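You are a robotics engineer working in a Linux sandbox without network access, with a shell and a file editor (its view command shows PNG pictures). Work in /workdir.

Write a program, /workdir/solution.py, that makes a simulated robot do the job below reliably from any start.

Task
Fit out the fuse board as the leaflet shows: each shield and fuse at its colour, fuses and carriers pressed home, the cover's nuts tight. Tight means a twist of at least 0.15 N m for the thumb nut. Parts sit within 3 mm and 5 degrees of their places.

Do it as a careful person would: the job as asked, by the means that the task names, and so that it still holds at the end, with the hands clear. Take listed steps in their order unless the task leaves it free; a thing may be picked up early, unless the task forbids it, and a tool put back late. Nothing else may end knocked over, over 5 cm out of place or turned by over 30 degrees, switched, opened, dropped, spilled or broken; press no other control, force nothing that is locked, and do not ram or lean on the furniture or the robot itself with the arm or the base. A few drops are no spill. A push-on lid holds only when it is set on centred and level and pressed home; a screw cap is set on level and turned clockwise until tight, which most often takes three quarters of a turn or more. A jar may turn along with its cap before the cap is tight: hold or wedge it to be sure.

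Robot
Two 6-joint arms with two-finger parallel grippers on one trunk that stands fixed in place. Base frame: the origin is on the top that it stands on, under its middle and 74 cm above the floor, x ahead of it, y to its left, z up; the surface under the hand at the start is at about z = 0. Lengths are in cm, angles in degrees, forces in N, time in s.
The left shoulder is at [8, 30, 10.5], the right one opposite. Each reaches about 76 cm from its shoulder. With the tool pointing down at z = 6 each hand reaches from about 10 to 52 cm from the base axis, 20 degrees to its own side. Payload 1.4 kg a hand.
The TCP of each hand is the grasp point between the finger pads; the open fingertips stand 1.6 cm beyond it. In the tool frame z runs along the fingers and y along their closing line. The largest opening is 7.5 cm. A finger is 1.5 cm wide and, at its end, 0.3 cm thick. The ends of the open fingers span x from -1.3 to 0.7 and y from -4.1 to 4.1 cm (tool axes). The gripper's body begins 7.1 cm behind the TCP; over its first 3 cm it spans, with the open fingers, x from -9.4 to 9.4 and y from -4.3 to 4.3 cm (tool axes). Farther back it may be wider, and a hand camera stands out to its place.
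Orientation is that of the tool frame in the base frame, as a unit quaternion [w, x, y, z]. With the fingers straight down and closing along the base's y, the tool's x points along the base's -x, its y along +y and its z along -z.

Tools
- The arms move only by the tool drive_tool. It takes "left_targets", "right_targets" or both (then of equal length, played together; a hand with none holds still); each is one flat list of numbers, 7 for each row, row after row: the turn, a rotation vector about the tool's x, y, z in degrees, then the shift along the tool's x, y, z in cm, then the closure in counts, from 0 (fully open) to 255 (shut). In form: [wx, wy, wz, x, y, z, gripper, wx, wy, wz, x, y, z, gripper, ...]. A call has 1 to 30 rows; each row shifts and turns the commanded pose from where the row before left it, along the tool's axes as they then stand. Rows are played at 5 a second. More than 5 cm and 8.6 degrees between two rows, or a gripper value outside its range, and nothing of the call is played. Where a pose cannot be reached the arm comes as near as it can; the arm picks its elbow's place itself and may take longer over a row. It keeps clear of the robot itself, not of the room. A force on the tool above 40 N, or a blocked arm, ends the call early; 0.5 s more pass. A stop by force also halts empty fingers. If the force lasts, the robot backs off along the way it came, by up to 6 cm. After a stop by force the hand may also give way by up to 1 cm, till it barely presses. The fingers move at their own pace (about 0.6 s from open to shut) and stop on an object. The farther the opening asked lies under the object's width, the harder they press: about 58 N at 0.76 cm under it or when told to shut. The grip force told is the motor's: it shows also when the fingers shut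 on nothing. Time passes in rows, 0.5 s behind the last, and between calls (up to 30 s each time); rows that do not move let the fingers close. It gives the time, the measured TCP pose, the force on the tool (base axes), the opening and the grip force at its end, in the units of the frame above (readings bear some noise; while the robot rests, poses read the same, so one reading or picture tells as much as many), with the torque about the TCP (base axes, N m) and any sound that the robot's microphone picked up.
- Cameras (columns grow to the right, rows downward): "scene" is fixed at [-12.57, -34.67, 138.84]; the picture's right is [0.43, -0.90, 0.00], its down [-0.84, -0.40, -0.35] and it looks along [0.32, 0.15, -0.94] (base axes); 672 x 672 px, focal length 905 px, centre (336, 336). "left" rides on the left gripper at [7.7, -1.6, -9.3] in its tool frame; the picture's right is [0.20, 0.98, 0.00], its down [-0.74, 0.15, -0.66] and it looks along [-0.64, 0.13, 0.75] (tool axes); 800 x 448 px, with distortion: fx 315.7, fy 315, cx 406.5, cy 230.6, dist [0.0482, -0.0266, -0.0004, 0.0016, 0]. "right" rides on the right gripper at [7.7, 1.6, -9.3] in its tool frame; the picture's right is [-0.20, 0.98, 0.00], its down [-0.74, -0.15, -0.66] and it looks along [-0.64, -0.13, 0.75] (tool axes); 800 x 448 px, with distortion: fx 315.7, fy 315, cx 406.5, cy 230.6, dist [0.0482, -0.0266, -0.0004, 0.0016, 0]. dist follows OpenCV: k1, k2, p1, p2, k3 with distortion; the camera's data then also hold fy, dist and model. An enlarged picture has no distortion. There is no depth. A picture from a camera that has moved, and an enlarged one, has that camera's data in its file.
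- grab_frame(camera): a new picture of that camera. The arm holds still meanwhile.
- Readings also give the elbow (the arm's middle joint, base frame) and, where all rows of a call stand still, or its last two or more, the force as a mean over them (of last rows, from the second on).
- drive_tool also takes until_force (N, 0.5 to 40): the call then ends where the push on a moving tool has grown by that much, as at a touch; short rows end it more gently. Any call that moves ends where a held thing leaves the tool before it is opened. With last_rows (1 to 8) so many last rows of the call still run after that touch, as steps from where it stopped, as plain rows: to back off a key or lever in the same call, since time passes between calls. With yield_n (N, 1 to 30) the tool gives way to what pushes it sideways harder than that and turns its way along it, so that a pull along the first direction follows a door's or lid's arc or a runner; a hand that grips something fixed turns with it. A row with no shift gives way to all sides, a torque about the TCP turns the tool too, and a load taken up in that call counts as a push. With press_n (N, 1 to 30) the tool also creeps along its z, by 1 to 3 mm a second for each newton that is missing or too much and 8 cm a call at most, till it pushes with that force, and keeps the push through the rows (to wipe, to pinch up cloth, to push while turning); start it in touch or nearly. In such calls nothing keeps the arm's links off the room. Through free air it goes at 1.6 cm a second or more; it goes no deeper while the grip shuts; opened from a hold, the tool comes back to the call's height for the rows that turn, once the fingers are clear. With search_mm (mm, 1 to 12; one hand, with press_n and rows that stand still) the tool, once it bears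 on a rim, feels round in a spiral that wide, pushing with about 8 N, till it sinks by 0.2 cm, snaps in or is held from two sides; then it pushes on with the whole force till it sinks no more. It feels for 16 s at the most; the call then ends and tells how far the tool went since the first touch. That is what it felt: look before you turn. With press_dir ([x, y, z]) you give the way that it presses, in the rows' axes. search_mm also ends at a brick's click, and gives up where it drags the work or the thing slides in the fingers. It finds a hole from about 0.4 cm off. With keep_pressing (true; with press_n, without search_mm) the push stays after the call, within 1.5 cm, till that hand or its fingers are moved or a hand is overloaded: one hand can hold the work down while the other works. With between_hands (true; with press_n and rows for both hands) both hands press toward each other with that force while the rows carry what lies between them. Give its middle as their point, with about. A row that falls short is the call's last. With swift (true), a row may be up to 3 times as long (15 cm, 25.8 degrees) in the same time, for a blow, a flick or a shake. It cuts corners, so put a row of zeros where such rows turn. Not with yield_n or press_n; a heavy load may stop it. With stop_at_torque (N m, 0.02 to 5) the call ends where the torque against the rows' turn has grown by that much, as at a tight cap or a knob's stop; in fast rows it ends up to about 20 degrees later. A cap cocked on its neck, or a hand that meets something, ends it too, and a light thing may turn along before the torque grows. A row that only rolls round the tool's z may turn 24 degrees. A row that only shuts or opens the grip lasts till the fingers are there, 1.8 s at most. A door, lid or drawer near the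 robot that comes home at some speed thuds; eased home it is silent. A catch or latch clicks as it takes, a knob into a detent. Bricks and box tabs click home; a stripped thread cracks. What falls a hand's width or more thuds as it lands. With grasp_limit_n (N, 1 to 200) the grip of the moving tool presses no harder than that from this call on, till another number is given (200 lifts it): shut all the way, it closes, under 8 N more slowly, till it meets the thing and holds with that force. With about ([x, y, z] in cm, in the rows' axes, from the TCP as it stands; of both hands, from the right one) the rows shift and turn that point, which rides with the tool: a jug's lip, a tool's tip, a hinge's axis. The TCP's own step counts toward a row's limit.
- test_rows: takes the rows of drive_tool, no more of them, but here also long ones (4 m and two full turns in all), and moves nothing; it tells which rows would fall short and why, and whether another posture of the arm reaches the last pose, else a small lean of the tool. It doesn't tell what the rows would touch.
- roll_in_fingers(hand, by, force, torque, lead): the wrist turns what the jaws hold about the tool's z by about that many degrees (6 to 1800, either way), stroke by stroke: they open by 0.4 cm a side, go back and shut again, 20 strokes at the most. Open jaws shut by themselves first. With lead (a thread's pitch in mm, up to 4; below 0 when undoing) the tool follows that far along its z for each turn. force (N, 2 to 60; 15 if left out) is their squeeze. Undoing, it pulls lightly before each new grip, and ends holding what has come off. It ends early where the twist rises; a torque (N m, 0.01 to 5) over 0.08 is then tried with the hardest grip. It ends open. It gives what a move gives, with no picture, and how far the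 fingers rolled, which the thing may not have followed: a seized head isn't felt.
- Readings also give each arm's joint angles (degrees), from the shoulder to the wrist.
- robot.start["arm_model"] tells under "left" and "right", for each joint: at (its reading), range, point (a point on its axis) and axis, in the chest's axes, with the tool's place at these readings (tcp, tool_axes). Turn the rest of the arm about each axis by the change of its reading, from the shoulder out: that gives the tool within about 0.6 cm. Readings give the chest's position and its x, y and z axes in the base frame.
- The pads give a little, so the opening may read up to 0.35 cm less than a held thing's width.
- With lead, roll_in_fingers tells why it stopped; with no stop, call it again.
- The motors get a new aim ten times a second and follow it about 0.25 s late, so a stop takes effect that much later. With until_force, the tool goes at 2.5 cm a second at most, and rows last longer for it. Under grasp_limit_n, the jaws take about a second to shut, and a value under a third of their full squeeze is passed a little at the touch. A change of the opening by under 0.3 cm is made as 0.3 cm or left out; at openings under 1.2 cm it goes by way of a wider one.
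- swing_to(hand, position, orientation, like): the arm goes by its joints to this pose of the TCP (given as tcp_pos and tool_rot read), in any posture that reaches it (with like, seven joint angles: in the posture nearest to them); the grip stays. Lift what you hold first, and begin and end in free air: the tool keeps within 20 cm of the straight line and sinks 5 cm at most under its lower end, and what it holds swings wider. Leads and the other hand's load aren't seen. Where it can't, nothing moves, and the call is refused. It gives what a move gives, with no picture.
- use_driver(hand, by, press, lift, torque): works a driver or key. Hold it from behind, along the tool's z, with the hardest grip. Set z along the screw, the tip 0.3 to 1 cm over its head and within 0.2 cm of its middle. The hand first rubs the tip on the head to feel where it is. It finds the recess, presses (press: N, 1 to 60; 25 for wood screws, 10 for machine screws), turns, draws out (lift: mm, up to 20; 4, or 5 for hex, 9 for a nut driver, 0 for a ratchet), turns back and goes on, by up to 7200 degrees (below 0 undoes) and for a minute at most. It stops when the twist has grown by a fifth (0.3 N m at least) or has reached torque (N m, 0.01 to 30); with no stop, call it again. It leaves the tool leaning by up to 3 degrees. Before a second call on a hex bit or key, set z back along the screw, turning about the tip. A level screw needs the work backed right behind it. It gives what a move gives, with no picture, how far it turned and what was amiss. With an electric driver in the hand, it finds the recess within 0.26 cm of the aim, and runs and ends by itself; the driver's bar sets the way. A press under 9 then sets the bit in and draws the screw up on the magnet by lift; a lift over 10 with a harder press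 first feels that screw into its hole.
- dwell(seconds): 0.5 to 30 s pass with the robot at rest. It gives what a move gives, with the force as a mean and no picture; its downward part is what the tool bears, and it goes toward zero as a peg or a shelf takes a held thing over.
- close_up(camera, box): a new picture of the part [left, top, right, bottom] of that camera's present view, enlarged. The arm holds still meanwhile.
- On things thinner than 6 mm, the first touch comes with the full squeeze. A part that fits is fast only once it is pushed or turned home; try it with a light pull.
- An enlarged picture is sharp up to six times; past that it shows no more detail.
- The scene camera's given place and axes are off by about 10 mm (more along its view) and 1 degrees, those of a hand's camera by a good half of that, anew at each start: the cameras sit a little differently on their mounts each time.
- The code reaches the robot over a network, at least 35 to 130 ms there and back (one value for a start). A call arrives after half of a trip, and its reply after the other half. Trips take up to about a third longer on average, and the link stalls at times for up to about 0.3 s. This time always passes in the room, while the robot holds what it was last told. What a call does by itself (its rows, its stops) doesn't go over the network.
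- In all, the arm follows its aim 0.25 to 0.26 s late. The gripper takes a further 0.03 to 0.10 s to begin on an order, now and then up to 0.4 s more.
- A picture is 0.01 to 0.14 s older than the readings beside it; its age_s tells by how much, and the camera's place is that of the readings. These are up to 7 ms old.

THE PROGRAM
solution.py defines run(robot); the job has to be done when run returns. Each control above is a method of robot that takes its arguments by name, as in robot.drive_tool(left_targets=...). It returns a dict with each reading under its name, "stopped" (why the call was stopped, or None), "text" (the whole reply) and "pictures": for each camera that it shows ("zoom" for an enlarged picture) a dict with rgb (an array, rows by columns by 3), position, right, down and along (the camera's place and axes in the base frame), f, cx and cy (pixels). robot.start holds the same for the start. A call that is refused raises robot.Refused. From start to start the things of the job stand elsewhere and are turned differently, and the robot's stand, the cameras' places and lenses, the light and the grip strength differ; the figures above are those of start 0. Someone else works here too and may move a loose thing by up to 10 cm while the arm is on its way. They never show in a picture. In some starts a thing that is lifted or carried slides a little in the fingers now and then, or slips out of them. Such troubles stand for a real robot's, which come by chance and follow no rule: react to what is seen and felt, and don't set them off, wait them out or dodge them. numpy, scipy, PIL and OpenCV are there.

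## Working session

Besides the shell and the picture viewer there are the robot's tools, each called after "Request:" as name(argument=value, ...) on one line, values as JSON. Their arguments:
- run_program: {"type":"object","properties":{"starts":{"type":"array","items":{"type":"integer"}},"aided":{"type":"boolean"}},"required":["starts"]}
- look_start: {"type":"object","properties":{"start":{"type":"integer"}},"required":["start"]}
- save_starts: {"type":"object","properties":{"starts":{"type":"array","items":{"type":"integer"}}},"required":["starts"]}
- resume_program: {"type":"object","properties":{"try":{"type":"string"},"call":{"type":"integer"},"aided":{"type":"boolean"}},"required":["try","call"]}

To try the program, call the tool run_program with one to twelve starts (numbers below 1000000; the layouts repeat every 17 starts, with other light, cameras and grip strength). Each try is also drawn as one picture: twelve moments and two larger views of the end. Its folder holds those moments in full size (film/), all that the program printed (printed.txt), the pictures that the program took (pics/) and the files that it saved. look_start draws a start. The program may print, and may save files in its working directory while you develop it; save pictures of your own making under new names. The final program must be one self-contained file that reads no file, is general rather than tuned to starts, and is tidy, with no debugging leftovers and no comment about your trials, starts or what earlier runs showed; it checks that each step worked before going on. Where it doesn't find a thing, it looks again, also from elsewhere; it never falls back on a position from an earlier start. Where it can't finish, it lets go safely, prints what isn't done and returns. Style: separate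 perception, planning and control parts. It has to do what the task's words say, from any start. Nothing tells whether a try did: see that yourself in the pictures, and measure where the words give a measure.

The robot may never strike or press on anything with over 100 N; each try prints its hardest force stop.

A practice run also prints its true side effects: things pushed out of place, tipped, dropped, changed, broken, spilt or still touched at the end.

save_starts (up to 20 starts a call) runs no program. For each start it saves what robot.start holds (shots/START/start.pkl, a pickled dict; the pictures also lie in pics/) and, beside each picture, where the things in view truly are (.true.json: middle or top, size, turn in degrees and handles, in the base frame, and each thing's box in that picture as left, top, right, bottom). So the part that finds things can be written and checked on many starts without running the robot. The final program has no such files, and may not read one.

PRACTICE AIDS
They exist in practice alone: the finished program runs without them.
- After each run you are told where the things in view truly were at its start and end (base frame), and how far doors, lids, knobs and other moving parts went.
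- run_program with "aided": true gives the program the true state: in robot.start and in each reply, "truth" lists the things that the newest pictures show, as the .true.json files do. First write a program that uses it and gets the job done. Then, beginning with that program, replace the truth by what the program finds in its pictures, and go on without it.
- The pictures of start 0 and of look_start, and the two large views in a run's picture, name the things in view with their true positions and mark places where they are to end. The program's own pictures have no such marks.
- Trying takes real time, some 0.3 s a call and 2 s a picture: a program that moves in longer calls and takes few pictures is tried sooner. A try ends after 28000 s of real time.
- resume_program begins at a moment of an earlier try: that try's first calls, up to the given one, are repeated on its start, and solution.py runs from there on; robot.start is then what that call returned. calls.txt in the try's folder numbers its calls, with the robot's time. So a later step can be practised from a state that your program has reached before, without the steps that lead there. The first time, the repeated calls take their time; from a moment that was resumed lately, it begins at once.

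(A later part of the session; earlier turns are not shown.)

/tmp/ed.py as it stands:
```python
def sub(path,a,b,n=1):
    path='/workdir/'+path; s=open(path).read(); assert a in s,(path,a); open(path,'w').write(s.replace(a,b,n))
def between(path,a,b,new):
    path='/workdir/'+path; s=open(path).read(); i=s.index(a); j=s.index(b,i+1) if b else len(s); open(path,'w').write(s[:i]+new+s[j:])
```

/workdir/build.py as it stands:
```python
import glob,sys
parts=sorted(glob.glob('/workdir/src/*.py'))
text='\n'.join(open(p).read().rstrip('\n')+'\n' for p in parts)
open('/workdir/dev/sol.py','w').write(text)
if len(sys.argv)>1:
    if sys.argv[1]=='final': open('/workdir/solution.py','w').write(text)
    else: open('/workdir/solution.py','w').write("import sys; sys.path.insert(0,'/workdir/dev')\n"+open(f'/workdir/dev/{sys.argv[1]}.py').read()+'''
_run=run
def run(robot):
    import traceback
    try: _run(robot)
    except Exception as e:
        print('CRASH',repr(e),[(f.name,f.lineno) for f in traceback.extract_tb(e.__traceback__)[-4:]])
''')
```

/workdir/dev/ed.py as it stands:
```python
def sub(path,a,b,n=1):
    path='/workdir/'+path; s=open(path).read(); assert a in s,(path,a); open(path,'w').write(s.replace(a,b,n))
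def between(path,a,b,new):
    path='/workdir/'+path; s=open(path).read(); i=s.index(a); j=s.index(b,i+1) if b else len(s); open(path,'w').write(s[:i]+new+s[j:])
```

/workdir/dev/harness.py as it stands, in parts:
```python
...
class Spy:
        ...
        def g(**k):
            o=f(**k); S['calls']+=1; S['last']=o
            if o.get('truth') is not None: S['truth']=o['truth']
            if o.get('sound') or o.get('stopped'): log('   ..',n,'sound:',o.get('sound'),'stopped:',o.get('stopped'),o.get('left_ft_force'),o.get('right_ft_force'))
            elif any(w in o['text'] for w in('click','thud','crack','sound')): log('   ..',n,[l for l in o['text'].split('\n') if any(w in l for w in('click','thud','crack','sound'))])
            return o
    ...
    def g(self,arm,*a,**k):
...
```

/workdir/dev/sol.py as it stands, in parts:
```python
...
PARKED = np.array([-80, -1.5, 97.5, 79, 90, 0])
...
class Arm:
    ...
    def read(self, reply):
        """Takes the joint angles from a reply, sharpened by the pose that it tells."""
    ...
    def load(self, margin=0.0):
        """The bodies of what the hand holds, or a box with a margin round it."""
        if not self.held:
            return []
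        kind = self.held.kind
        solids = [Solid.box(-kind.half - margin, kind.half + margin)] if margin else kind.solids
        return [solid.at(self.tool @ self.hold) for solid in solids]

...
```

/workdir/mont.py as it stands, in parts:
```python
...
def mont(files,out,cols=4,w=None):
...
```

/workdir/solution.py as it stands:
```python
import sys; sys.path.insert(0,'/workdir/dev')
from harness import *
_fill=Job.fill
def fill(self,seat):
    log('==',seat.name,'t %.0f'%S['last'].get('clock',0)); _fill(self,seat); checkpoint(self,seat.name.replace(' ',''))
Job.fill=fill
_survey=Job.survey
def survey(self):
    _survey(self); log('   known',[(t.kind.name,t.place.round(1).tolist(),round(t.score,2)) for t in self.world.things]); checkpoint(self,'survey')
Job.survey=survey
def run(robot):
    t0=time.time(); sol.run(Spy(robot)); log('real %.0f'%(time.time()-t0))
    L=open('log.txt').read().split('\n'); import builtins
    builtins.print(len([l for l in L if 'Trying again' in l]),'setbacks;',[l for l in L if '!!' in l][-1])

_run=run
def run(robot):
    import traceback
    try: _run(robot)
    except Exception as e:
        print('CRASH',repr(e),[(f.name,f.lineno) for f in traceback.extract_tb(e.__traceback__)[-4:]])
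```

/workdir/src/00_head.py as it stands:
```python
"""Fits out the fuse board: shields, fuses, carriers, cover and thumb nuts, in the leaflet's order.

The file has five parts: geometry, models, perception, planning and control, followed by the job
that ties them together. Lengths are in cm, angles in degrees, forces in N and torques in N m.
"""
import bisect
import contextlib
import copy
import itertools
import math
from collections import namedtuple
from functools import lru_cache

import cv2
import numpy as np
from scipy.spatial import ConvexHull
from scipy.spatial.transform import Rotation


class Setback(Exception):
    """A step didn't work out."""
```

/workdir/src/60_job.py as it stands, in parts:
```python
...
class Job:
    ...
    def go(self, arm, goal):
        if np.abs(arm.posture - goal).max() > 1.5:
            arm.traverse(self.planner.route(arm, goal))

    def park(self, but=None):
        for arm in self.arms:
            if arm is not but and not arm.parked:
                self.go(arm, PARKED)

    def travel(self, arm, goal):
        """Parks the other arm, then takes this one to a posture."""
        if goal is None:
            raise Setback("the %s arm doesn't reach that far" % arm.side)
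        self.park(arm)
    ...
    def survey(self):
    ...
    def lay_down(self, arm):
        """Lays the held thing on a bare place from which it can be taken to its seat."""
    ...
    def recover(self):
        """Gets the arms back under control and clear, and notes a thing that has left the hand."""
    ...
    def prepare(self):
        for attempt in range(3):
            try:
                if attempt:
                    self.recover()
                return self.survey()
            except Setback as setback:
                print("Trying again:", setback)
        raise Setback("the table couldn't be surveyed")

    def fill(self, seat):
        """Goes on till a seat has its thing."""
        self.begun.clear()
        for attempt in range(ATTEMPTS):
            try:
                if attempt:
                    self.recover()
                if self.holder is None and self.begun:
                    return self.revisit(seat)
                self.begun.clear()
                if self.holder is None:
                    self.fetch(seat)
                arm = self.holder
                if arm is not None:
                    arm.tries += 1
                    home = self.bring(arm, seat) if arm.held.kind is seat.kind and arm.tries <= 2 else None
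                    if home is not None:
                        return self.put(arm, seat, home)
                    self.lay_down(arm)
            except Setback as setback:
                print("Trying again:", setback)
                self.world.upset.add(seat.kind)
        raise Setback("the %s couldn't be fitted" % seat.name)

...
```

```bash
cd /workdir && cat > /tmp/e.py <<'E'
import sys; sys.path.insert(0,'/workdir/dev')
from ed import *
sub('src/00_head.py','''    """A step didn't work out."""
''','''    """A step didn't work out."""


SETBACKS = (Setback, ArithmeticError, ValueError)    # a fit or a plan may also fail in its numbers
''')
sub('src/60_job.py','''                return self.survey()
            except Setback as setback:''','''                return self.survey()
            except SETBACKS as setback:''')
sub('src/60_job.py','''                    self.lay_down(arm)
            except Setback as setback:
                print("Trying again:", setback)
                self.world.upset''','''                    self.lay_down(arm)
            except SETBACKS as setback:
                print("Trying again:", setback)
                self.world.upset''')
sub('src/60_job.py','''        for arm in self.arms:
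            try:
                if arm.held:
                    self.lay_down(arm)
                self.go(arm, PARKED)
            except Setback as setback:
                print("Not parked:", setback)
''','''        for attempt in range(3):
            try:
                if attempt:
                    self.recover()
                if self.holder:
                    self.lay_down(self.holder)
                return self.park()
            except SETBACKS as setback:
                print("Not parked:", setback)
''')
E
python3 /tmp/e.py; python3 build.py final; python3 lint.py v; python3 -c "
import ast,re
s=open('/workdir/solution.py').read(); ast.parse(s); print(len(s.split('\n')),'lines', [w for w in ('open(','pickle','truth','imwrite','sys.') if w in s])"; grep -l crack runs/07*/log.txt; cp solution.py sol_v080.py; rm -rf src_bak80; cp -r src src_bak80; ls runs/079_start173/pics | sed -n '100,106p'; cat runs/079_start173/pics/$(ls runs/079_start173/pics | grep json | sed -n 60p) | head -c 600
```

```text
unused: ['start_shield', 'start_nut', 'start_cover', 'start_carrier', 'start_fuse', 'run']
long lines: []
2807 lines []
1021_zoom.png
1022_zoom.json
1022_zoom.png
1067_zoom.json
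1067_zoom.png
1068_zoom.json
1068_zoom.png
{"position": [30.66, -42.92, 21.33], "right": [-0.9732, 0.2296, -0.0053], "down": [0.1721, 0.7446, 0.645], "along": [0.1521, 0.6268, -0.7641], "f": 822.9, "cx": 409.7, "cy": 386.3, "age_s": 0.013}
```

Request:
run_program(starts=[174,175,176,177,178,179,180,181,182,183])

```text
start 174: the program ran to its end; ended at 2192 s after 1674 calls; force stops 0; side effects: none; picture: runs/080_start174/film.png
truly, at the start (base frame, cm): white fuse shield middle [37.0, 20.0, 0.5], turned -86.0 degrees; blue fuse shield middle [46.9, 3.4, 0.5], turned 11.0 degrees; red fuse shield middle [28.9, 30.9, 0.5], turned 111.0 degrees; green fuse shield middle [45.8, 18.0, 0.5], turned 103.0 degrees; fuse cover middle [47.8, -39.5, 2.6], turned -6.0 degrees; white cartridge fuse middle [39.0, 8.6, 0.3], turned -123.0 degrees; blue cartridge fuse middle [20.9, 2.3, 0.5], turned 51.0 degrees; red cartridge fuse middle [46.0, 24.5, 0.6], turned 113.0 degrees; green cartridge fuse middle [31.8, 13.0, 0.8], turned 140.0 degrees; fuse carrier middle [38.8, -31.3, 1.6], turned -80.0 degrees; fuse carrier middle [16.1, -31.2, 1.6], turned -117.0 degrees; fuse carrier middle [28.1, -36.3, 1.6], turned 92.0 degrees; fuse carrier middle [36.2, -51.1, 1.6], turned -69.0 degrees; thumb nut middle [36.0, 37.7, 0.7], turned -173.0 degrees; thumb nut middle [14.9, 28.1, 0.7], turned 17.0 degrees; fuse rest middle [26.0, 15.0, 1.2], turned -90.0 degrees
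truly, at the end (base frame, cm): white fuse shield middle [32.5, -4.8, 4.7], turned -90.0 degrees; blue fuse shield middle [32.5, -8.3, 4.7], turned -90.0 degrees; red fuse shield middle [32.5, -11.8, 4.7], turned 90.0 degrees; green fuse shield middle [32.5, -15.1, 4.7], turned 89.0 degrees; fuse cover middle [32.6, -10.1, 8.3], turned 90.0 degrees; white cartridge fuse middle [32.5, -4.9, 6.5], turned 90.0 degrees; red cartridge fuse middle [32.5, -11.7, 6.8], turned 90.0 degrees; fuse carrier middle [32.5, -11.7, 6.8], turned -90.0 degrees; fuse carrier middle [32.5, -15.1, 6.8], turned -90.0 degrees; fuse carrier middle [32.5, -4.9, 6.8], turned 90.0 degrees; thumb nut middle [32.5, -1.7, 9.8], turned 103.0 degrees; thumb nut middle [32.5, -18.3, 9.8], turned 30.0 degrees; fuse rest middle [26.0, 15.0, 1.2], turned -90.0 degrees
Trying again: the nut isn't where it was
The fuse board is fitted out.

start 175: the program ran to its end; ended at 1936 s after 1499 calls; force stops 0; side effects: none; picture: runs/080_start175/film.png
truly, at the start (base frame, cm): white fuse shield middle [41.7, 1.1, 0.5], turned -74.0 degrees; blue fuse shield middle [44.9, -11.3, 0.5], turned -84.0 degrees; red fuse shield middle [40.5, 7.7, 0.5], turned -161.0 degrees; green fuse shield middle [36.5, -6.8, 0.5], turned 15.0 degrees; fuse cover middle [36.8, -59.2, 2.6], turned -117.0 degrees; white cartridge fuse middle [26.2, 1.7, 1.3], turned -75.0 degrees; blue cartridge fuse middle [37.4, -12.3, 0.5], turned 134.0 degrees; red cartridge fuse middle [9.5, -10.0, 0.6], turned 16.0 degrees; green cartridge fuse middle [26.0, -6.8, 2.1], turned -90.0 degrees; fuse carrier middle [19.5, -49.5, 1.6], turned -14.0 degrees; fuse carrier middle [12.9, -45.8, 1.6], turned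 -53.0 degrees; fuse carrier middle [13.1, -61.3, 1.6], turned 148.0 degrees; fuse carrier middle [33.0, -75.3, 1.6], turned -174.0 degrees; thumb nut middle [23.8, 14.2, 0.7], turned -111.0 degrees; thumb nut middle [16.2, 8.0, 0.7], turned -128.0 degrees; fuse board leaflet middle [57.1, -36.5, 13.3], turned -89.0 degrees
truly, at the end (base frame, cm): white fuse shield middle [32.5, -25.0, 4.7], turned 90.0 degrees; blue fuse shield middle [32.5, -28.4, 4.7], turned 90.0 degrees; red fuse shield middle [32.5, -31.7, 4.7], turned 90.0 degrees; green fuse shield middle [32.5, -35.1, 4.7], turned -91.0 degrees; fuse cover middle [32.5, -29.9, 8.3], turned -90.0 degrees; fuse carrier middle [32.5, -28.3, 6.8], turned -90.0 degrees; fuse carrier middle [32.5, -24.9, 6.8], turned -90.0 degrees; fuse carrier middle [32.5, -31.7, 6.8], turned 90.0 degrees; fuse carrier middle [32.5, -35.1, 6.8], turned 90.0 degrees; thumb nut middle [32.5, -38.3, 9.8], turned 114.0 degrees; thumb nut middle [32.5, -21.7, 9.8], turned -10.0 degrees
Trying again: the carrier has gone
The fuse board is fitted out.

start 176: the program ran to its end; ended at 2107 s after 1593 calls; force stops 0; side effects: none; picture: runs/080_start176/film.png
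truly, at the start (base frame, cm): white fuse shield middle [50.1, 15.2, 0.5], turned -68.0 degrees; blue fuse shield middle [44.6, 1.8, 0.5], turned -57.0 degrees; red fuse shield middle [48.4, 21.8, 0.5], turned -75.0 degrees; green fuse shield middle [37.2, 11.3, 0.5], turned -101.0 degrees; fuse cover middle [36.7, -43.3, 2.6], turned 91.0 degrees; white cartridge fuse middle [14.0, -1.4, 0.3], turned -25.0 degrees; blue cartridge fuse middle [21.0, -4.9, 0.5], turned -61.0 degrees; red cartridge fuse middle [31.1, 14.2, 0.6], turned 95.0 degrees; green cartridge fuse middle [30.2, 9.7, 1.4], turned -96.0 degrees; fuse carrier middle [19.4, -11.3, 1.6], turned 149.0 degrees; fuse carrier middle [20.9, -35.2, 1.6], turned 37.0 degrees; fuse carrier middle [27.4, -43.0, 1.6], turned -35.0 degrees; fuse carrier middle [12.7, -48.5, 1.6], turned 27.0 degrees; thumb nut middle [29.7, 27.1, 0.7], turned 83.0 degrees; thumb nut middle [17.2, 30.2, 0.7], turned -15.0 degrees; fuse rest middle [26.0, 15.0, 1.2], turned -90.0 degrees
truly, at the end (base frame, cm): white fuse shield middle [32.6, -4.9, 4.7], turned -90.0 degrees; blue fuse shield middle [32.5, -8.3, 4.7], turned -90.0 degrees; red fuse shield middle [32.5, -11.7, 4.7], turned -90.0 degrees; green fuse shield middle [32.5, -15.1, 4.7], turned -90.0 degrees; fuse cover middle [32.5, -10.1, 8.3], turned 91.0 degrees; fuse carrier middle [32.5, -15.1, 6.8], turned 90.0 degrees; fuse carrier middle [32.5, -8.3, 6.8], turned 90.0 degrees; fuse carrier middle [32.5, -4.9, 6.8], turned 90.0 degrees; fuse carrier middle [32.5, -11.7, 6.8], turned 90.0 degrees; thumb nut middle [32.5, -18.3, 9.8], turned -19.0 degrees; thumb nut middle [32.5, -1.7, 9.8], turned -101.0 degrees; fuse rest middle [26.0, 15.0, 1.2],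 turned -90.0 degrees
The fuse board is fitted out.

start 177: the program ran to its end; ended at 1812 s after 1350 calls; force stops 0; side effects: none; picture: runs/080_start177/film.png
truly, at the start (base frame, cm): white fuse shield middle [29.6, -10.3, 0.5], turned -88.0 degrees; blue fuse shield middle [35.6, -12.9, 0.5], turned -174.0 degrees; red fuse shield middle [50.3, 4.7, 0.5], turned -128.0 degrees; green fuse shield middle [39.2, -5.3, 0.5], turned -109.0 degrees; fuse cover middle [35.5, -61.5, 2.6], turned -102.0 degrees; white cartridge fuse middle [6.7, -8.3, 0.3], turned 19.0 degrees; blue cartridge fuse middle [17.7, -12.8, 0.5], turned 22.0 degrees; red cartridge fuse middle [20.0, 7.4, 0.6], turned 9.0 degrees; green cartridge fuse middle [17.3, -8.3, 0.8], turned 16.0 degrees; fuse carrier middle [12.4, -46.0, 1.6], turned 5.0 degrees; fuse carrier middle [4.2, -53.3, 1.6], turned 67.0 degrees; fuse carrier middle [16.5, -53.2, 1.6], turned -53.0 degrees; fuse carrier middle [17.9, -61.5, 1.6], turned 36.0 degrees; thumb nut middle [24.5, -2.8, 0.7], turned 148.0 degrees; thumb nut middle [27.6, 2.8, 0.7], turned -81.0 degrees; fuse board leaflet middle [58.7, -28.0, 13.3], turned -106.0 degrees
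truly, at the end (base frame, cm): red fuse shield middle [32.5, -31.6, 4.7], turned -90.0 degrees; green fuse shield middle [32.6, -35.1, 4.7], turned 90.0 degrees; fuse cover middle [32.5, -29.9, 8.3], turned -90.0 degrees; fuse carrier middle [32.5, -28.3, 6.8], turned -90.0 degrees; fuse carrier middle [32.5, -24.9, 6.8], turned 90.0 degrees; fuse carrier middle [32.5, -35.1, 6.8], turned -90.0 degrees; fuse carrier middle [32.5, -31.7, 6.8], turned -90.0 degrees; thumb nut middle [32.5, -38.3, 9.8], turned 128.0 degrees; thumb nut middle [32.5, -21.7, 9.8], turned 126.0 degrees; fuse rest middle [13.4, -12.0, 1.2], turned -74.0 degrees
The fuse board is fitted out.

start 178: the program ran to its end; ended at 2302 s after 1860 calls; force stops 0; side effects: none; picture: runs/080_start178/film.png
truly, at the start (base frame, cm): white fuse shield middle [37.3, 28.9, 0.5], turned -93.0 degrees; blue fuse shield middle [34.8, 17.7, 0.5], turned -4.0 degrees; red fuse shield middle [48.9, 38.5, 0.5], turned 80.0 degrees; green fuse shield middle [44.0, 24.8, 0.5], turned -176.0 degrees; fuse cover middle [30.5, -33.4, 2.6], turned -88.0 degrees; white cartridge fuse middle [18.2, 32.3, 0.3], turned -171.0 degrees; blue cartridge fuse middle [16.4, 13.0, 1.1], turned -45.0 degrees; red cartridge fuse middle [24.0, 28.3, 1.2], turned -30.0 degrees; green cartridge fuse middle [32.3, 23.5, 0.8], turned -107.0 degrees; fuse carrier middle [18.9, -11.2, 1.6], turned -116.0 degrees; fuse carrier middle [21.2, -18.1, 1.6], turned 180.0 degrees; fuse carrier middle [22.1, -36.4, 1.6], turned -126.0 degrees; fuse carrier middle [14.5, -45.6, 1.6], turned -7.0 degrees; thumb nut middle [33.6, 51.0, 0.7], turned 85.0 degrees; thumb nut middle [14.0, 35.6, 0.7], turned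 23.0 degrees; fuse rest middle [21.8, 19.7, 1.2], turned -117.0 degrees
truly, at the end (base frame, cm): white fuse shield middle [32.5, 5.0, 4.7], turned 90.0 degrees; blue fuse shield middle [32.5, 1.7, 4.7], turned -90.0 degrees; red fuse shield middle [32.5, -1.7, 4.7], turned -90.0 degrees; green fuse shield middle [32.5, -5.1, 4.7], turned 90.0 degrees; fuse cover middle [32.6, -0.1, 8.3], turned -90.0 degrees; fuse carrier middle [32.5, 5.1, 6.8], turned -90.0 degrees; fuse carrier middle [32.5, -1.7, 6.8], turned -90.0 degrees; fuse carrier middle [32.5, 1.7, 6.8], turned -90.0 degrees; fuse carrier middle [32.5, -5.1, 6.8], turned 90.0 degrees; thumb nut middle [32.5, 8.3, 9.8], turned -86.0 degrees; thumb nut middle [32.5, -8.3, 9.8], turned -157.0 degrees; fuse rest middle [21.8, 19.7, 1.2], turned -117.0 degrees
Trying again: the fingers didn't get hold of the blue fuse
Trying again: the carrier won't go on
The fuse board is fitted out.

start 179: the program ran to its end; ended at 1740 s after 1377 calls; force stops 0; side effects: none; picture: runs/080_start179/film.png
truly, at the start (base frame, cm): white fuse shield middle [46.6, 39.5, 0.5], turned 18.0 degrees; blue fuse shield middle [42.3, 30.9, 0.5], turned -71.0 degrees; red fuse shield middle [43.1, 48.4, 0.5], turned -178.0 degrees; green fuse shield middle [38.2, 41.5, 0.5], turned -6.0 degrees; fuse cover middle [38.0, -18.5, 2.6], turned 117.0 degrees; white cartridge fuse middle [23.7, 45.4, 0.3], turned 135.0 degrees; blue cartridge fuse middle [20.1, 23.1, 0.5], turned -171.0 degrees; red cartridge fuse middle [13.7, 45.5, 0.6], turned -56.0 degrees; green cartridge fuse middle [31.4, 34.8, 0.8], turned -130.0 degrees; fuse carrier middle [24.5, -14.5, 1.6], turned -6.0 degrees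; fuse carrier middle [26.5, -22.7, 1.6], turned 174.0 degrees; fuse carrier middle [7.9, -15.5, 1.6], turned 83.0 degrees; fuse carrier middle [30.1, -43.4, 1.6], turned 36.0 degrees; thumb nut middle [28.2, 49.6, 0.7], turned -150.0 degrees; thumb nut middle [14.1, 35.3, 0.7], turned -70.0 degrees; fuse rest middle [26.0, 35.0, 1.2], turned -90.0 degrees
truly, at the end (base frame, cm): blue fuse shield middle [32.4, 11.8, 4.7], turned 90.0 degrees; red fuse shield middle [32.6, 8.2, 4.7], turned 90.0 degrees; fuse cover middle [32.6, 9.9, 8.3], turned 90.0 degrees; white cartridge fuse middle [32.5, 15.1, 6.5], turned -90.0 degrees; green cartridge fuse middle [32.5, 4.9, 7.0], turned 90.0 degrees; fuse carrier middle [32.5, 11.7, 6.8], turned -90.0 degrees; fuse carrier middle [32.5, 4.9, 6.8], turned -90.0 degrees; fuse carrier middle [32.5, 15.1, 6.8], turned 90.0 degrees; fuse carrier middle [32.5, 8.3, 6.8], turned 90.0 degrees; thumb nut middle [32.5, 18.3, 9.8], turned 135.0 degrees; thumb nut middle [32.5, 1.7, 9.8], turned 153.0 degrees; fuse rest middle [26.0, 35.0, 1.2], turned -90.0 degrees
The fuse board is fitted out.

start 180: the program ran to its end; ended at 2089 s after 1682 calls; force stops 0; side effects: none; picture: runs/080_start180/film.png
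truly, at the start (base frame, cm): white fuse shield middle [30.7, 3.3, 0.5], turned -81.0 degrees; blue fuse shield middle [43.4, -22.1, 0.5], turned -31.0 degrees; red fuse shield middle [41.9, 5.6, 0.5], turned -60.0 degrees; green fuse shield middle [46.3, -2.6, 0.5], turned 69.0 degrees; fuse cover middle [41.1, -59.8, 2.6], turned -63.0 degrees; white cartridge fuse middle [39.2, -9.7, 0.3], turned 71.0 degrees; blue cartridge fuse middle [36.3, -13.2, 0.5], turned -71.0 degrees; red cartridge fuse middle [23.6, -3.8, 1.9], turned -106.0 degrees; green cartridge fuse middle [32.2, -2.8, 0.8], turned -64.0 degrees; fuse carrier middle [12.4, -47.1, 1.6], turned 81.0 degrees; fuse carrier middle [9.7, -57.3, 1.6], turned 103.0 degrees; fuse carrier middle [25.9, -64.9, 1.6], turned -33.0 degrees; fuse carrier middle [26.6, -78.1, 1.6], turned -124.0 degrees; thumb nut middle [30.8, 8.2, 0.7], turned -121.0 degrees; fuse board leaflet middle [62.9, -40.1, 13.3], turned -83.0 degrees; fuse rest middle [22.2, -9.0, 1.2], turned -106.0 degrees
truly, at the end (base frame, cm): blue fuse shield middle [32.5, -28.4, 4.7], turned -90.0 degrees; red fuse shield middle [32.6, -31.7, 4.7], turned -90.0 degrees; green fuse shield middle [32.4, -35.1, 4.7], turned -90.0 degrees; fuse cover middle [32.5, -29.9, 8.3], turned -90.0 degrees; fuse carrier middle [32.5, -28.3, 6.8], turned 90.0 degrees; fuse carrier middle [32.5, -24.9, 6.8], turned 90.0 degrees; fuse carrier middle [32.5, -31.7, 6.8], turned -91.0 degrees; fuse carrier middle [32.5, -35.1, 6.8], turned -90.0 degrees; thumb nut middle [32.5, -21.7, 9.8], turned 90.0 degrees; thumb nut middle [32.5, -38.3, 9.8], turned 118.0 degrees; large burner cap middle [21.5, 83.0, 0.6], turned -90.0 degrees; small flame ring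 middle [30.5, 82.5, 0.6], turned -90.0 degrees; large burner base middle [39.5, 82.5, 1.2], turned -90.0 degrees
Trying again: the red shield isn't home
Trying again: the right arm stopped: stopped in row 1 (right hand): the held thing left the tool; the commanded pose is now the measured one
The fuse board is fitted out.

start 181: the program ran to its end; ended at 2035 s after 1551 calls; force stops 0; side effects: none; picture: runs/080_start181/film.png
truly, at the start (base frame, cm): white fuse shield middle [38.4, 60.3, 0.5], turned -81.0 degrees; blue fuse shield middle [37.5, 47.8, 0.5], turned -155.0 degrees; red fuse shield middle [45.2, 66.9, 0.5], turned 128.0 degrees; green fuse shield middle [40.9, 54.5, 0.5], turned -75.0 degrees; fuse cover middle [39.5, 1.7, 2.6], turned 144.0 degrees; white cartridge fuse middle [6.9, 48.8, 0.3], turned -149.0 degrees; blue cartridge fuse middle [18.3, 42.5, 0.5], turned 127.0 degrees; red cartridge fuse middle [31.5, 61.8, 0.6], turned -172.0 degrees; green cartridge fuse middle [20.2, 53.2, 0.8], turned -179.0 degrees; fuse carrier middle [13.8, 22.7, 1.6], turned -158.0 degrees; fuse carrier middle [8.3, 9.8, 1.6], turned -35.0 degrees; fuse carrier middle [14.9, 5.8, 1.6], turned -125.0 degrees; fuse carrier middle [23.5, -12.3, 1.6], turned -67.0 degrees; thumb nut middle [31.9, 70.2, 0.7], turned -39.0 degrees; fuse rest middle [26.0, 55.0, 1.2], turned -90.0 degrees; fuse board leaflet middle [56.0, 39.9, 13.3], turned -93.0 degrees
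truly, at the end (base frame, cm): white fuse shield middle [32.6, 35.1, 4.7], turned -90.0 degrees; blue fuse shield middle [32.5, 31.7, 4.7], turned 90.0 degrees; red fuse shield middle [32.6, 28.3, 4.7], turned 90.0 degrees; green fuse shield middle [32.5, 24.8, 4.7], turned 90.0 degrees; fuse cover middle [32.6, 30.1, 8.3], turned -90.0 degrees; blue cartridge fuse middle [32.4, 31.7, 6.7], turned -90.0 degrees; red cartridge fuse middle [32.5, 28.3, 6.8], turned 90.0 degrees; green cartridge fuse middle [32.4, 24.9, 7.0], turned 90.0 degrees; fuse carrier middle [32.5, 24.9, 6.8], turned -90.0 degrees; fuse carrier middle [32.5, 31.7, 6.8], turned -90.0 degrees; fuse carrier middle [32.5, 28.3, 6.8], turned 90.0 degrees; fuse carrier middle [32.5, 35.1, 6.8], turned 90.0 degrees; thumb nut middle [32.5, 21.7, 9.8], turned -162.0 degrees; thumb nut middle [32.5, 38.3, 9.8], turned -89.0 degrees; fuse rest middle [26.0, 55.0, 1.2], turned -90.0 degrees
The fuse board is fitted out.

start 182: the program ran to its end; ended at 2068 s after 1544 calls; force stops 0; side effects: none; picture: runs/080_start182/film.png
truly, at the start (base frame, cm): white fuse shield middle [45.9, 29.0, 0.5], turned 134.0 degrees; blue fuse shield middle [40.8, 16.8, 0.5], turned -113.0 degrees; red fuse shield middle [38.4, 40.8, 0.5], turned -106.0 degrees; green fuse shield middle [41.6, 22.6, 0.5], turned -95.0 degrees; fuse cover middle [48.1, -30.6, 2.6], turned -10.0 degrees; white cartridge fuse middle [45.1, 35.9, 0.3], turned -157.0 degrees; blue cartridge fuse middle [28.6, 17.8, 0.5], turned -24.0 degrees; red cartridge fuse middle [39.9, 30.5, 0.6], turned 38.0 degrees; green cartridge fuse middle [22.7, 22.4, 2.1], turned -91.0 degrees; fuse carrier middle [31.5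, -24.5, 1.6], turned -95.0 degrees; fuse carrier middle [12.2, -18.3, 1.6], turned -158.0 degrees; fuse carrier middle [29.9, -37.0, 1.6], turned -87.0 degrees; fuse carrier middle [17.1, -44.5, 1.6], turned -84.0 degrees; thumb nut middle [21.6, 36.1, 0.7], turned 68.0 degrees; fuse rest middle [22.8, 24.2, 1.2], turned -91.0 degrees; fuse board leaflet middle [63.7, 1.4, 13.3], turned -84.0 degrees
truly, at the end (base frame, cm): white fuse shield middle [32.6, 5.2, 4.7], turned 90.0 degrees; blue fuse shield middle [32.5, 1.8, 4.7], turned -90.0 degrees; red fuse shield middle [32.5, -1.7, 4.7], turned 90.0 degrees; green fuse shield middle [32.6, -5.0, 4.7], turned 90.0 degrees; fuse cover middle [32.6, 0.0, 8.3], turned -90.0 degrees; white cartridge fuse middle [32.5, 5.1, 6.5], turned 90.0 degrees; red cartridge fuse middle [32.5, -1.7, 6.8], turned 90.0 degrees; fuse carrier middle [32.5, 5.1, 6.8], turned -90.0 degrees; fuse carrier middle [32.5, 1.7, 6.8], turned -90.0 degrees; fuse carrier middle [32.5, -1.7, 6.8], turned 90.0 degrees; fuse carrier middle [32.5, -5.1, 6.8], turned 90.0 degrees; thumb nut middle [32.5, 8.3, 9.8], turned 106.0 degrees; thumb nut middle [32.5, -8.3, 9.8], turned -45.0 degrees; fuse rest middle [22.8, 24.4, 1.2], turned -91.0 degrees
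The fuse board is fitted out.

start 183: the program ran to its end; ended at 1873 s after 1412 calls; force stops 0; side effects: none; picture: runs/080_start183/film.png
truly, at the start (base frame, cm): white fuse shield middle [34.3, -2.3, 0.5], turned 114.0 degrees; blue fuse shield middle [38.8, -13.6, 0.5], turned -92.0 degrees; red fuse shield middle [44.2, 5.6, 0.5], turned -83.0 degrees; green fuse shield middle [43.0, -3.3, 0.5], turned 97.0 degrees; fuse cover middle [34.9, -62.8, 2.6], turned -91.0 degrees; white cartridge fuse middle [41.7, -8.2, 0.3], turned 40.0 degrees; blue cartridge fuse middle [11.5, -7.9, 0.5], turned 126.0 degrees; red cartridge fuse middle [21.2, 8.4, 0.6], turned 73.0 degrees; green cartridge fuse middle [31.4, -8.0, 0.8], turned -23.0 degrees; fuse carrier middle [12.4, -43.4, 1.6], turned -162.0 degrees; fuse carrier middle [17.8, -54.8, 1.6], turned -13.0 degrees; fuse carrier middle [24.3, -58.7, 1.6], turned -12.0 degrees; fuse carrier middle [26.5, -73.0, 1.6], turned 113.0 degrees; thumb nut middle [33.1, 22.3, 0.7], turned 140.0 degrees; thumb nut middle [18.4, 13.0, 0.7], turned 28.0 degrees; fuse board leaflet middle [58.6, -38.3, 13.3], turned -107.0 degrees
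truly, at the end (base frame, cm): blue fuse shield middle [32.5, -28.3, 4.7], turned 90.0 degrees; red fuse shield middle [32.6, -31.7, 4.7], turned -90.0 degrees; green fuse shield middle [32.6, -35.2, 4.7], turned -90.0 degrees; fuse cover middle [32.6, -29.9, 8.3], turned -90.0 degrees; fuse carrier middle [32.5, -28.3, 6.8], turned 90.0 degrees; fuse carrier middle [32.5, -24.9, 6.8], turned -90.0 degrees; fuse carrier middle [32.5, -31.7, 6.8], turned -90.0 degrees; fuse carrier middle [32.5, -35.1, 6.8], turned 91.0 degrees; thumb nut middle [32.5, -38.3, 9.8], turned 92.0 degrees; thumb nut middle [32.5, -21.7, 9.8], turned 122.0 degrees
Trying again: the fingers didn't get hold of the blue fuse
Trying again: the fingers didn't get hold of the blue fuse
Trying again: the nut has gone
The fuse board is fitted out.
```

```bash
cd /workdir; cmp solution.py sol_v080.py && echo same; ls runs/080_start174 runs/080_start174/film | tr '\n' ' '; cat > dev/groups.py <<'E'
import sys,glob,json,os,cv2,numpy as np
BY={0:-10,1:-20,2:0,3:-30,4:-10,5:-30,6:-10,7:-30,8:0,9:10,10:-30,11:30,12:0,13:-30,14:20,15:30,16:-30}
def groups(d):
    by=BY[int(d.split('start')[-1])%17]
    P={int(os.path.basename(p).split('_')[0]):p for p in glob.glob(d+'/pics/*_zoom.json')}
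    G,cur=[],[]
    for n in sorted(P):
        if n-1 in P: continue
        run=[n]
        while run[-1]+1 in P: run.append(run[-1]+1)
        c=json.load(open(P[run[-1]])); e=np.array(c['position'])
        ray=np.array(c['along'])+np.array(c['right'])*(400-c['cx'])/c['f']+np.array(c['down'])*(224-c['cy'])/c['f']
        hit=e+ray*(6.6-e[2])/min(ray[2],-.05)
        if len(run)==3 and e[2]<40 and abs(hit[0]-32.5)<7 and abs(hit[1]-by)<13: cur.append(run[-1])
        elif cur and len(run)<3: G.append(cur); cur=[]
    return G+[cur]*bool(cur),P
if __name__=='__main__':
    for d in sorted(glob.glob('/workdir/runs/%s_*'%sys.argv[1])):
        G,P=groups(d); print(d[-3:],len(G),[g[-1] for g in G])
E
python3 dev/groups.py 080
```

```text
same
runs/080_start174: calls.txt film film.png pics printed.txt solution.py  runs/080_start174/film: 00_0s.png 01_46s.png 02_120s.png 03_225s.png 04_344s.png 05_523s.png 06_718s.png 07_884s.png 08_1090s.png 09_1490s.png 10_1832s.png 11_2192s.png 174 14 [153, 299, 361, 449, 603, 689, 815, 902, 965, 1028, 1093, 1186, 1494, 1738]
175 14 [123, 184, 276, 327, 513, 599, 682, 813, 872, 933, 995, 1117, 1377, 1562]
176 14 [127, 193, 250, 308, 394, 478, 611, 746, 809, 874, 965, 1087, 1427, 1660]
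177 14 [126, 187, 241, 290, 422, 504, 582, 669, 731, 795, 856, 1012, 1241, 1413]
178 15 [125, 179, 231, 286, 406, 623, 769, 926, 995, 1066, 1129, 1318, 1414, 1666, 1928]
179 14 [122, 183, 238, 313, 394, 480, 555, 639, 705, 779, 836, 924, 1176, 1440]
180 15 [128, 182, 241, 295, 369, 456, 544, 662, 748, 815, 879, 942, 1194, 1490, 1750]
181 15 [129, 191, 261, 287, 360, 484, 565, 644, 736, 800, 866, 931, 1095, 1363, 1616]
182 14 [128, 190, 244, 368, 450, 530, 688, 826, 886, 953, 1020, 1085, 1361, 1611]
183 14 [128, 187, 241, 286, 367, 549, 626, 709, 772, 837, 899, 993, 1232, 1477]
```

```bash
cd /workdir && cmp solution.py sol_v080.py && echo same && ls runs | tail -15 && ls runs/080_start174 && ls runs/080_start174/pics | tail -20 && cat mont.py && cat dev/groups.py
```

```text
same
079_start169
079_start170
079_start171
079_start172
079_start173
080_start174
080_start175
080_start176
080_start177
080_start178
080_start179
080_start180
080_start181
080_start182
080_start183
calls.txt
film
film.png
pics
printed.txt
solution.py
972_zoom.json
972_zoom.png
973_zoom.json
973_zoom.png
976_zoom.json
976_zoom.png
981_zoom.json
981_zoom.png
987_zoom.json
987_zoom.png
988_zoom.json
988_zoom.png
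989_zoom.json
989_zoom.png
993_zoom.json
993_zoom.png
994_zoom.json
994_zoom.png
995_zoom.json
995_zoom.png
import cv2, numpy as np, sys
def mont(files,out,cols=4,w=None):
    ims=[cv2.imread(f) if isinstance(f,str) else f for f in files]
    if w: ims=[cv2.resize(i,(w,int(i.shape[0]*w/i.shape[1])),interpolation=cv2.INTER_AREA) for i in ims]
    H=max(i.shape[0] for i in ims); W=max(i.shape[1] for i in ims)
    rows=(len(ims)+cols-1)//cols
    g=np.zeros((rows*H,cols*W,3),np.uint8)
    for k,i in enumerate(ims):
        g[k//cols*H:k//cols*H+i.shape[0],k%cols*W:k%cols*W+i.shape[1]]=i
    cv2.imwrite(out,g)
if __name__=='__main__':
    mont(sys.argv[4:],sys.argv[1],int(sys.argv[2]),int(sys.argv[3]))
import sys,glob,json,os,cv2,numpy as np
BY={0:-10,1:-20,2:0,3:-30,4:-10,5:-30,6:-10,7:-30,8:0,9:10,10:-30,11:30,12:0,13:-30,14:20,15:30,16:-30}
def groups(d):
    by=BY[int(d.split('start')[-1])%17]
    P={int(os.path.basename(p).split('_')[0]):p for p in glob.glob(d+'/pics/*_zoom.json')}
    G,cur=[],[]
    for n in sorted(P):
        if n-1 in P: continue
        run=[n]
        while run[-1]+1 in P: run.append(run[-1]+1)
        c=json.load(open(P[run[-1]])); e=np.array(c['position'])
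        ray=np.array(c['along'])+np.array(c['right'])*(400-c['cx'])/c['f']+np.array(c['down'])*(224-c['cy'])/c['f']
        hit=e+ray*(6.6-e[2])/min(ray[2],-.05)
        if len(run)==3 and e[2]<40 and abs(hit[0]-32.5)<7 and abs(hit[1]-by)<13: cur.append(run[-1])
        elif cur and len(run)<3: G.append(cur); cur=[]
    return G+[cur]*bool(cur),P
if __name__=='__main__':
    for d in sorted(glob.glob('/workdir/runs/%s_*'%sys.argv[1])):
        G,P=groups(d); print(d[-3:],len(G),[g[-1] for g in G])
```

```bash
cd /workdir && cat > dev/fm.py <<'E'
import sys,glob,os
sys.path.insert(0,'/workdir')
from mont import mont
import cv2
L={174:[603,689,815,902],175:[513,599,682,813],176:[394,478,611,746],177:[422,504,582,669],178:[406,623,769,926],179:[394,480,555,639],180:[456,544,662,748],181:[484,565,644,736],182:[450,530,688,826],183:[367,549,626,709]}
ks=list(L)
for part,kk in enumerate([ks[:5],ks[5:]]):
    ims=[]
    for k in kk:
        for n in L[k]:
            f=[p for p in glob.glob('runs/080_start%d/pics/*_zoom.png'%k) if int(os.path.basename(p).split('_')[0])==n][0]
            im=cv2.imread(f); cv2.putText(im,'%d %d'%(k,n),(10,35),0,1.1,(0,0,255),3); ims.append(im)
    mont(ims,'v/f%d.png'%part,4,480)
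E
python3 dev/fm.py; python3 dev/groups.py 080
```

```text
174 14 [153, 299, 361, 449, 603, 689, 815, 902, 965, 1028, 1093, 1186, 1494, 1738]
175 14 [123, 184, 276, 327, 513, 599, 682, 813, 872, 933, 995, 1117, 1377, 1562]
176 14 [127, 193, 250, 308, 394, 478, 611, 746, 809, 874, 965, 1087, 1427, 1660]
177 14 [126, 187, 241, 290, 422, 504, 582, 669, 731, 795, 856, 1012, 1241, 1413]
178 15 [125, 179, 231, 286, 406, 623, 769, 926, 995, 1066, 1129, 1318, 1414, 1666, 1928]
179 14 [122, 183, 238, 313, 394, 480, 555, 639, 705, 779, 836, 924, 1176, 1440]
180 15 [128, 182, 241, 295, 369, 456, 544, 662, 748, 815, 879, 942, 1194, 1490, 1750]
181 15 [129, 191, 261, 287, 360, 484, 565, 644, 736, 800, 866, 931, 1095, 1363, 1616]
182 14 [128, 190, 244, 368, 450, 530, 688, 826, 886, 953, 1020, 1085, 1361, 1611]
183 14 [128, 187, 241, 286, 367, 549, 626, 709, 772, 837, 899, 993, 1232, 1477]
```

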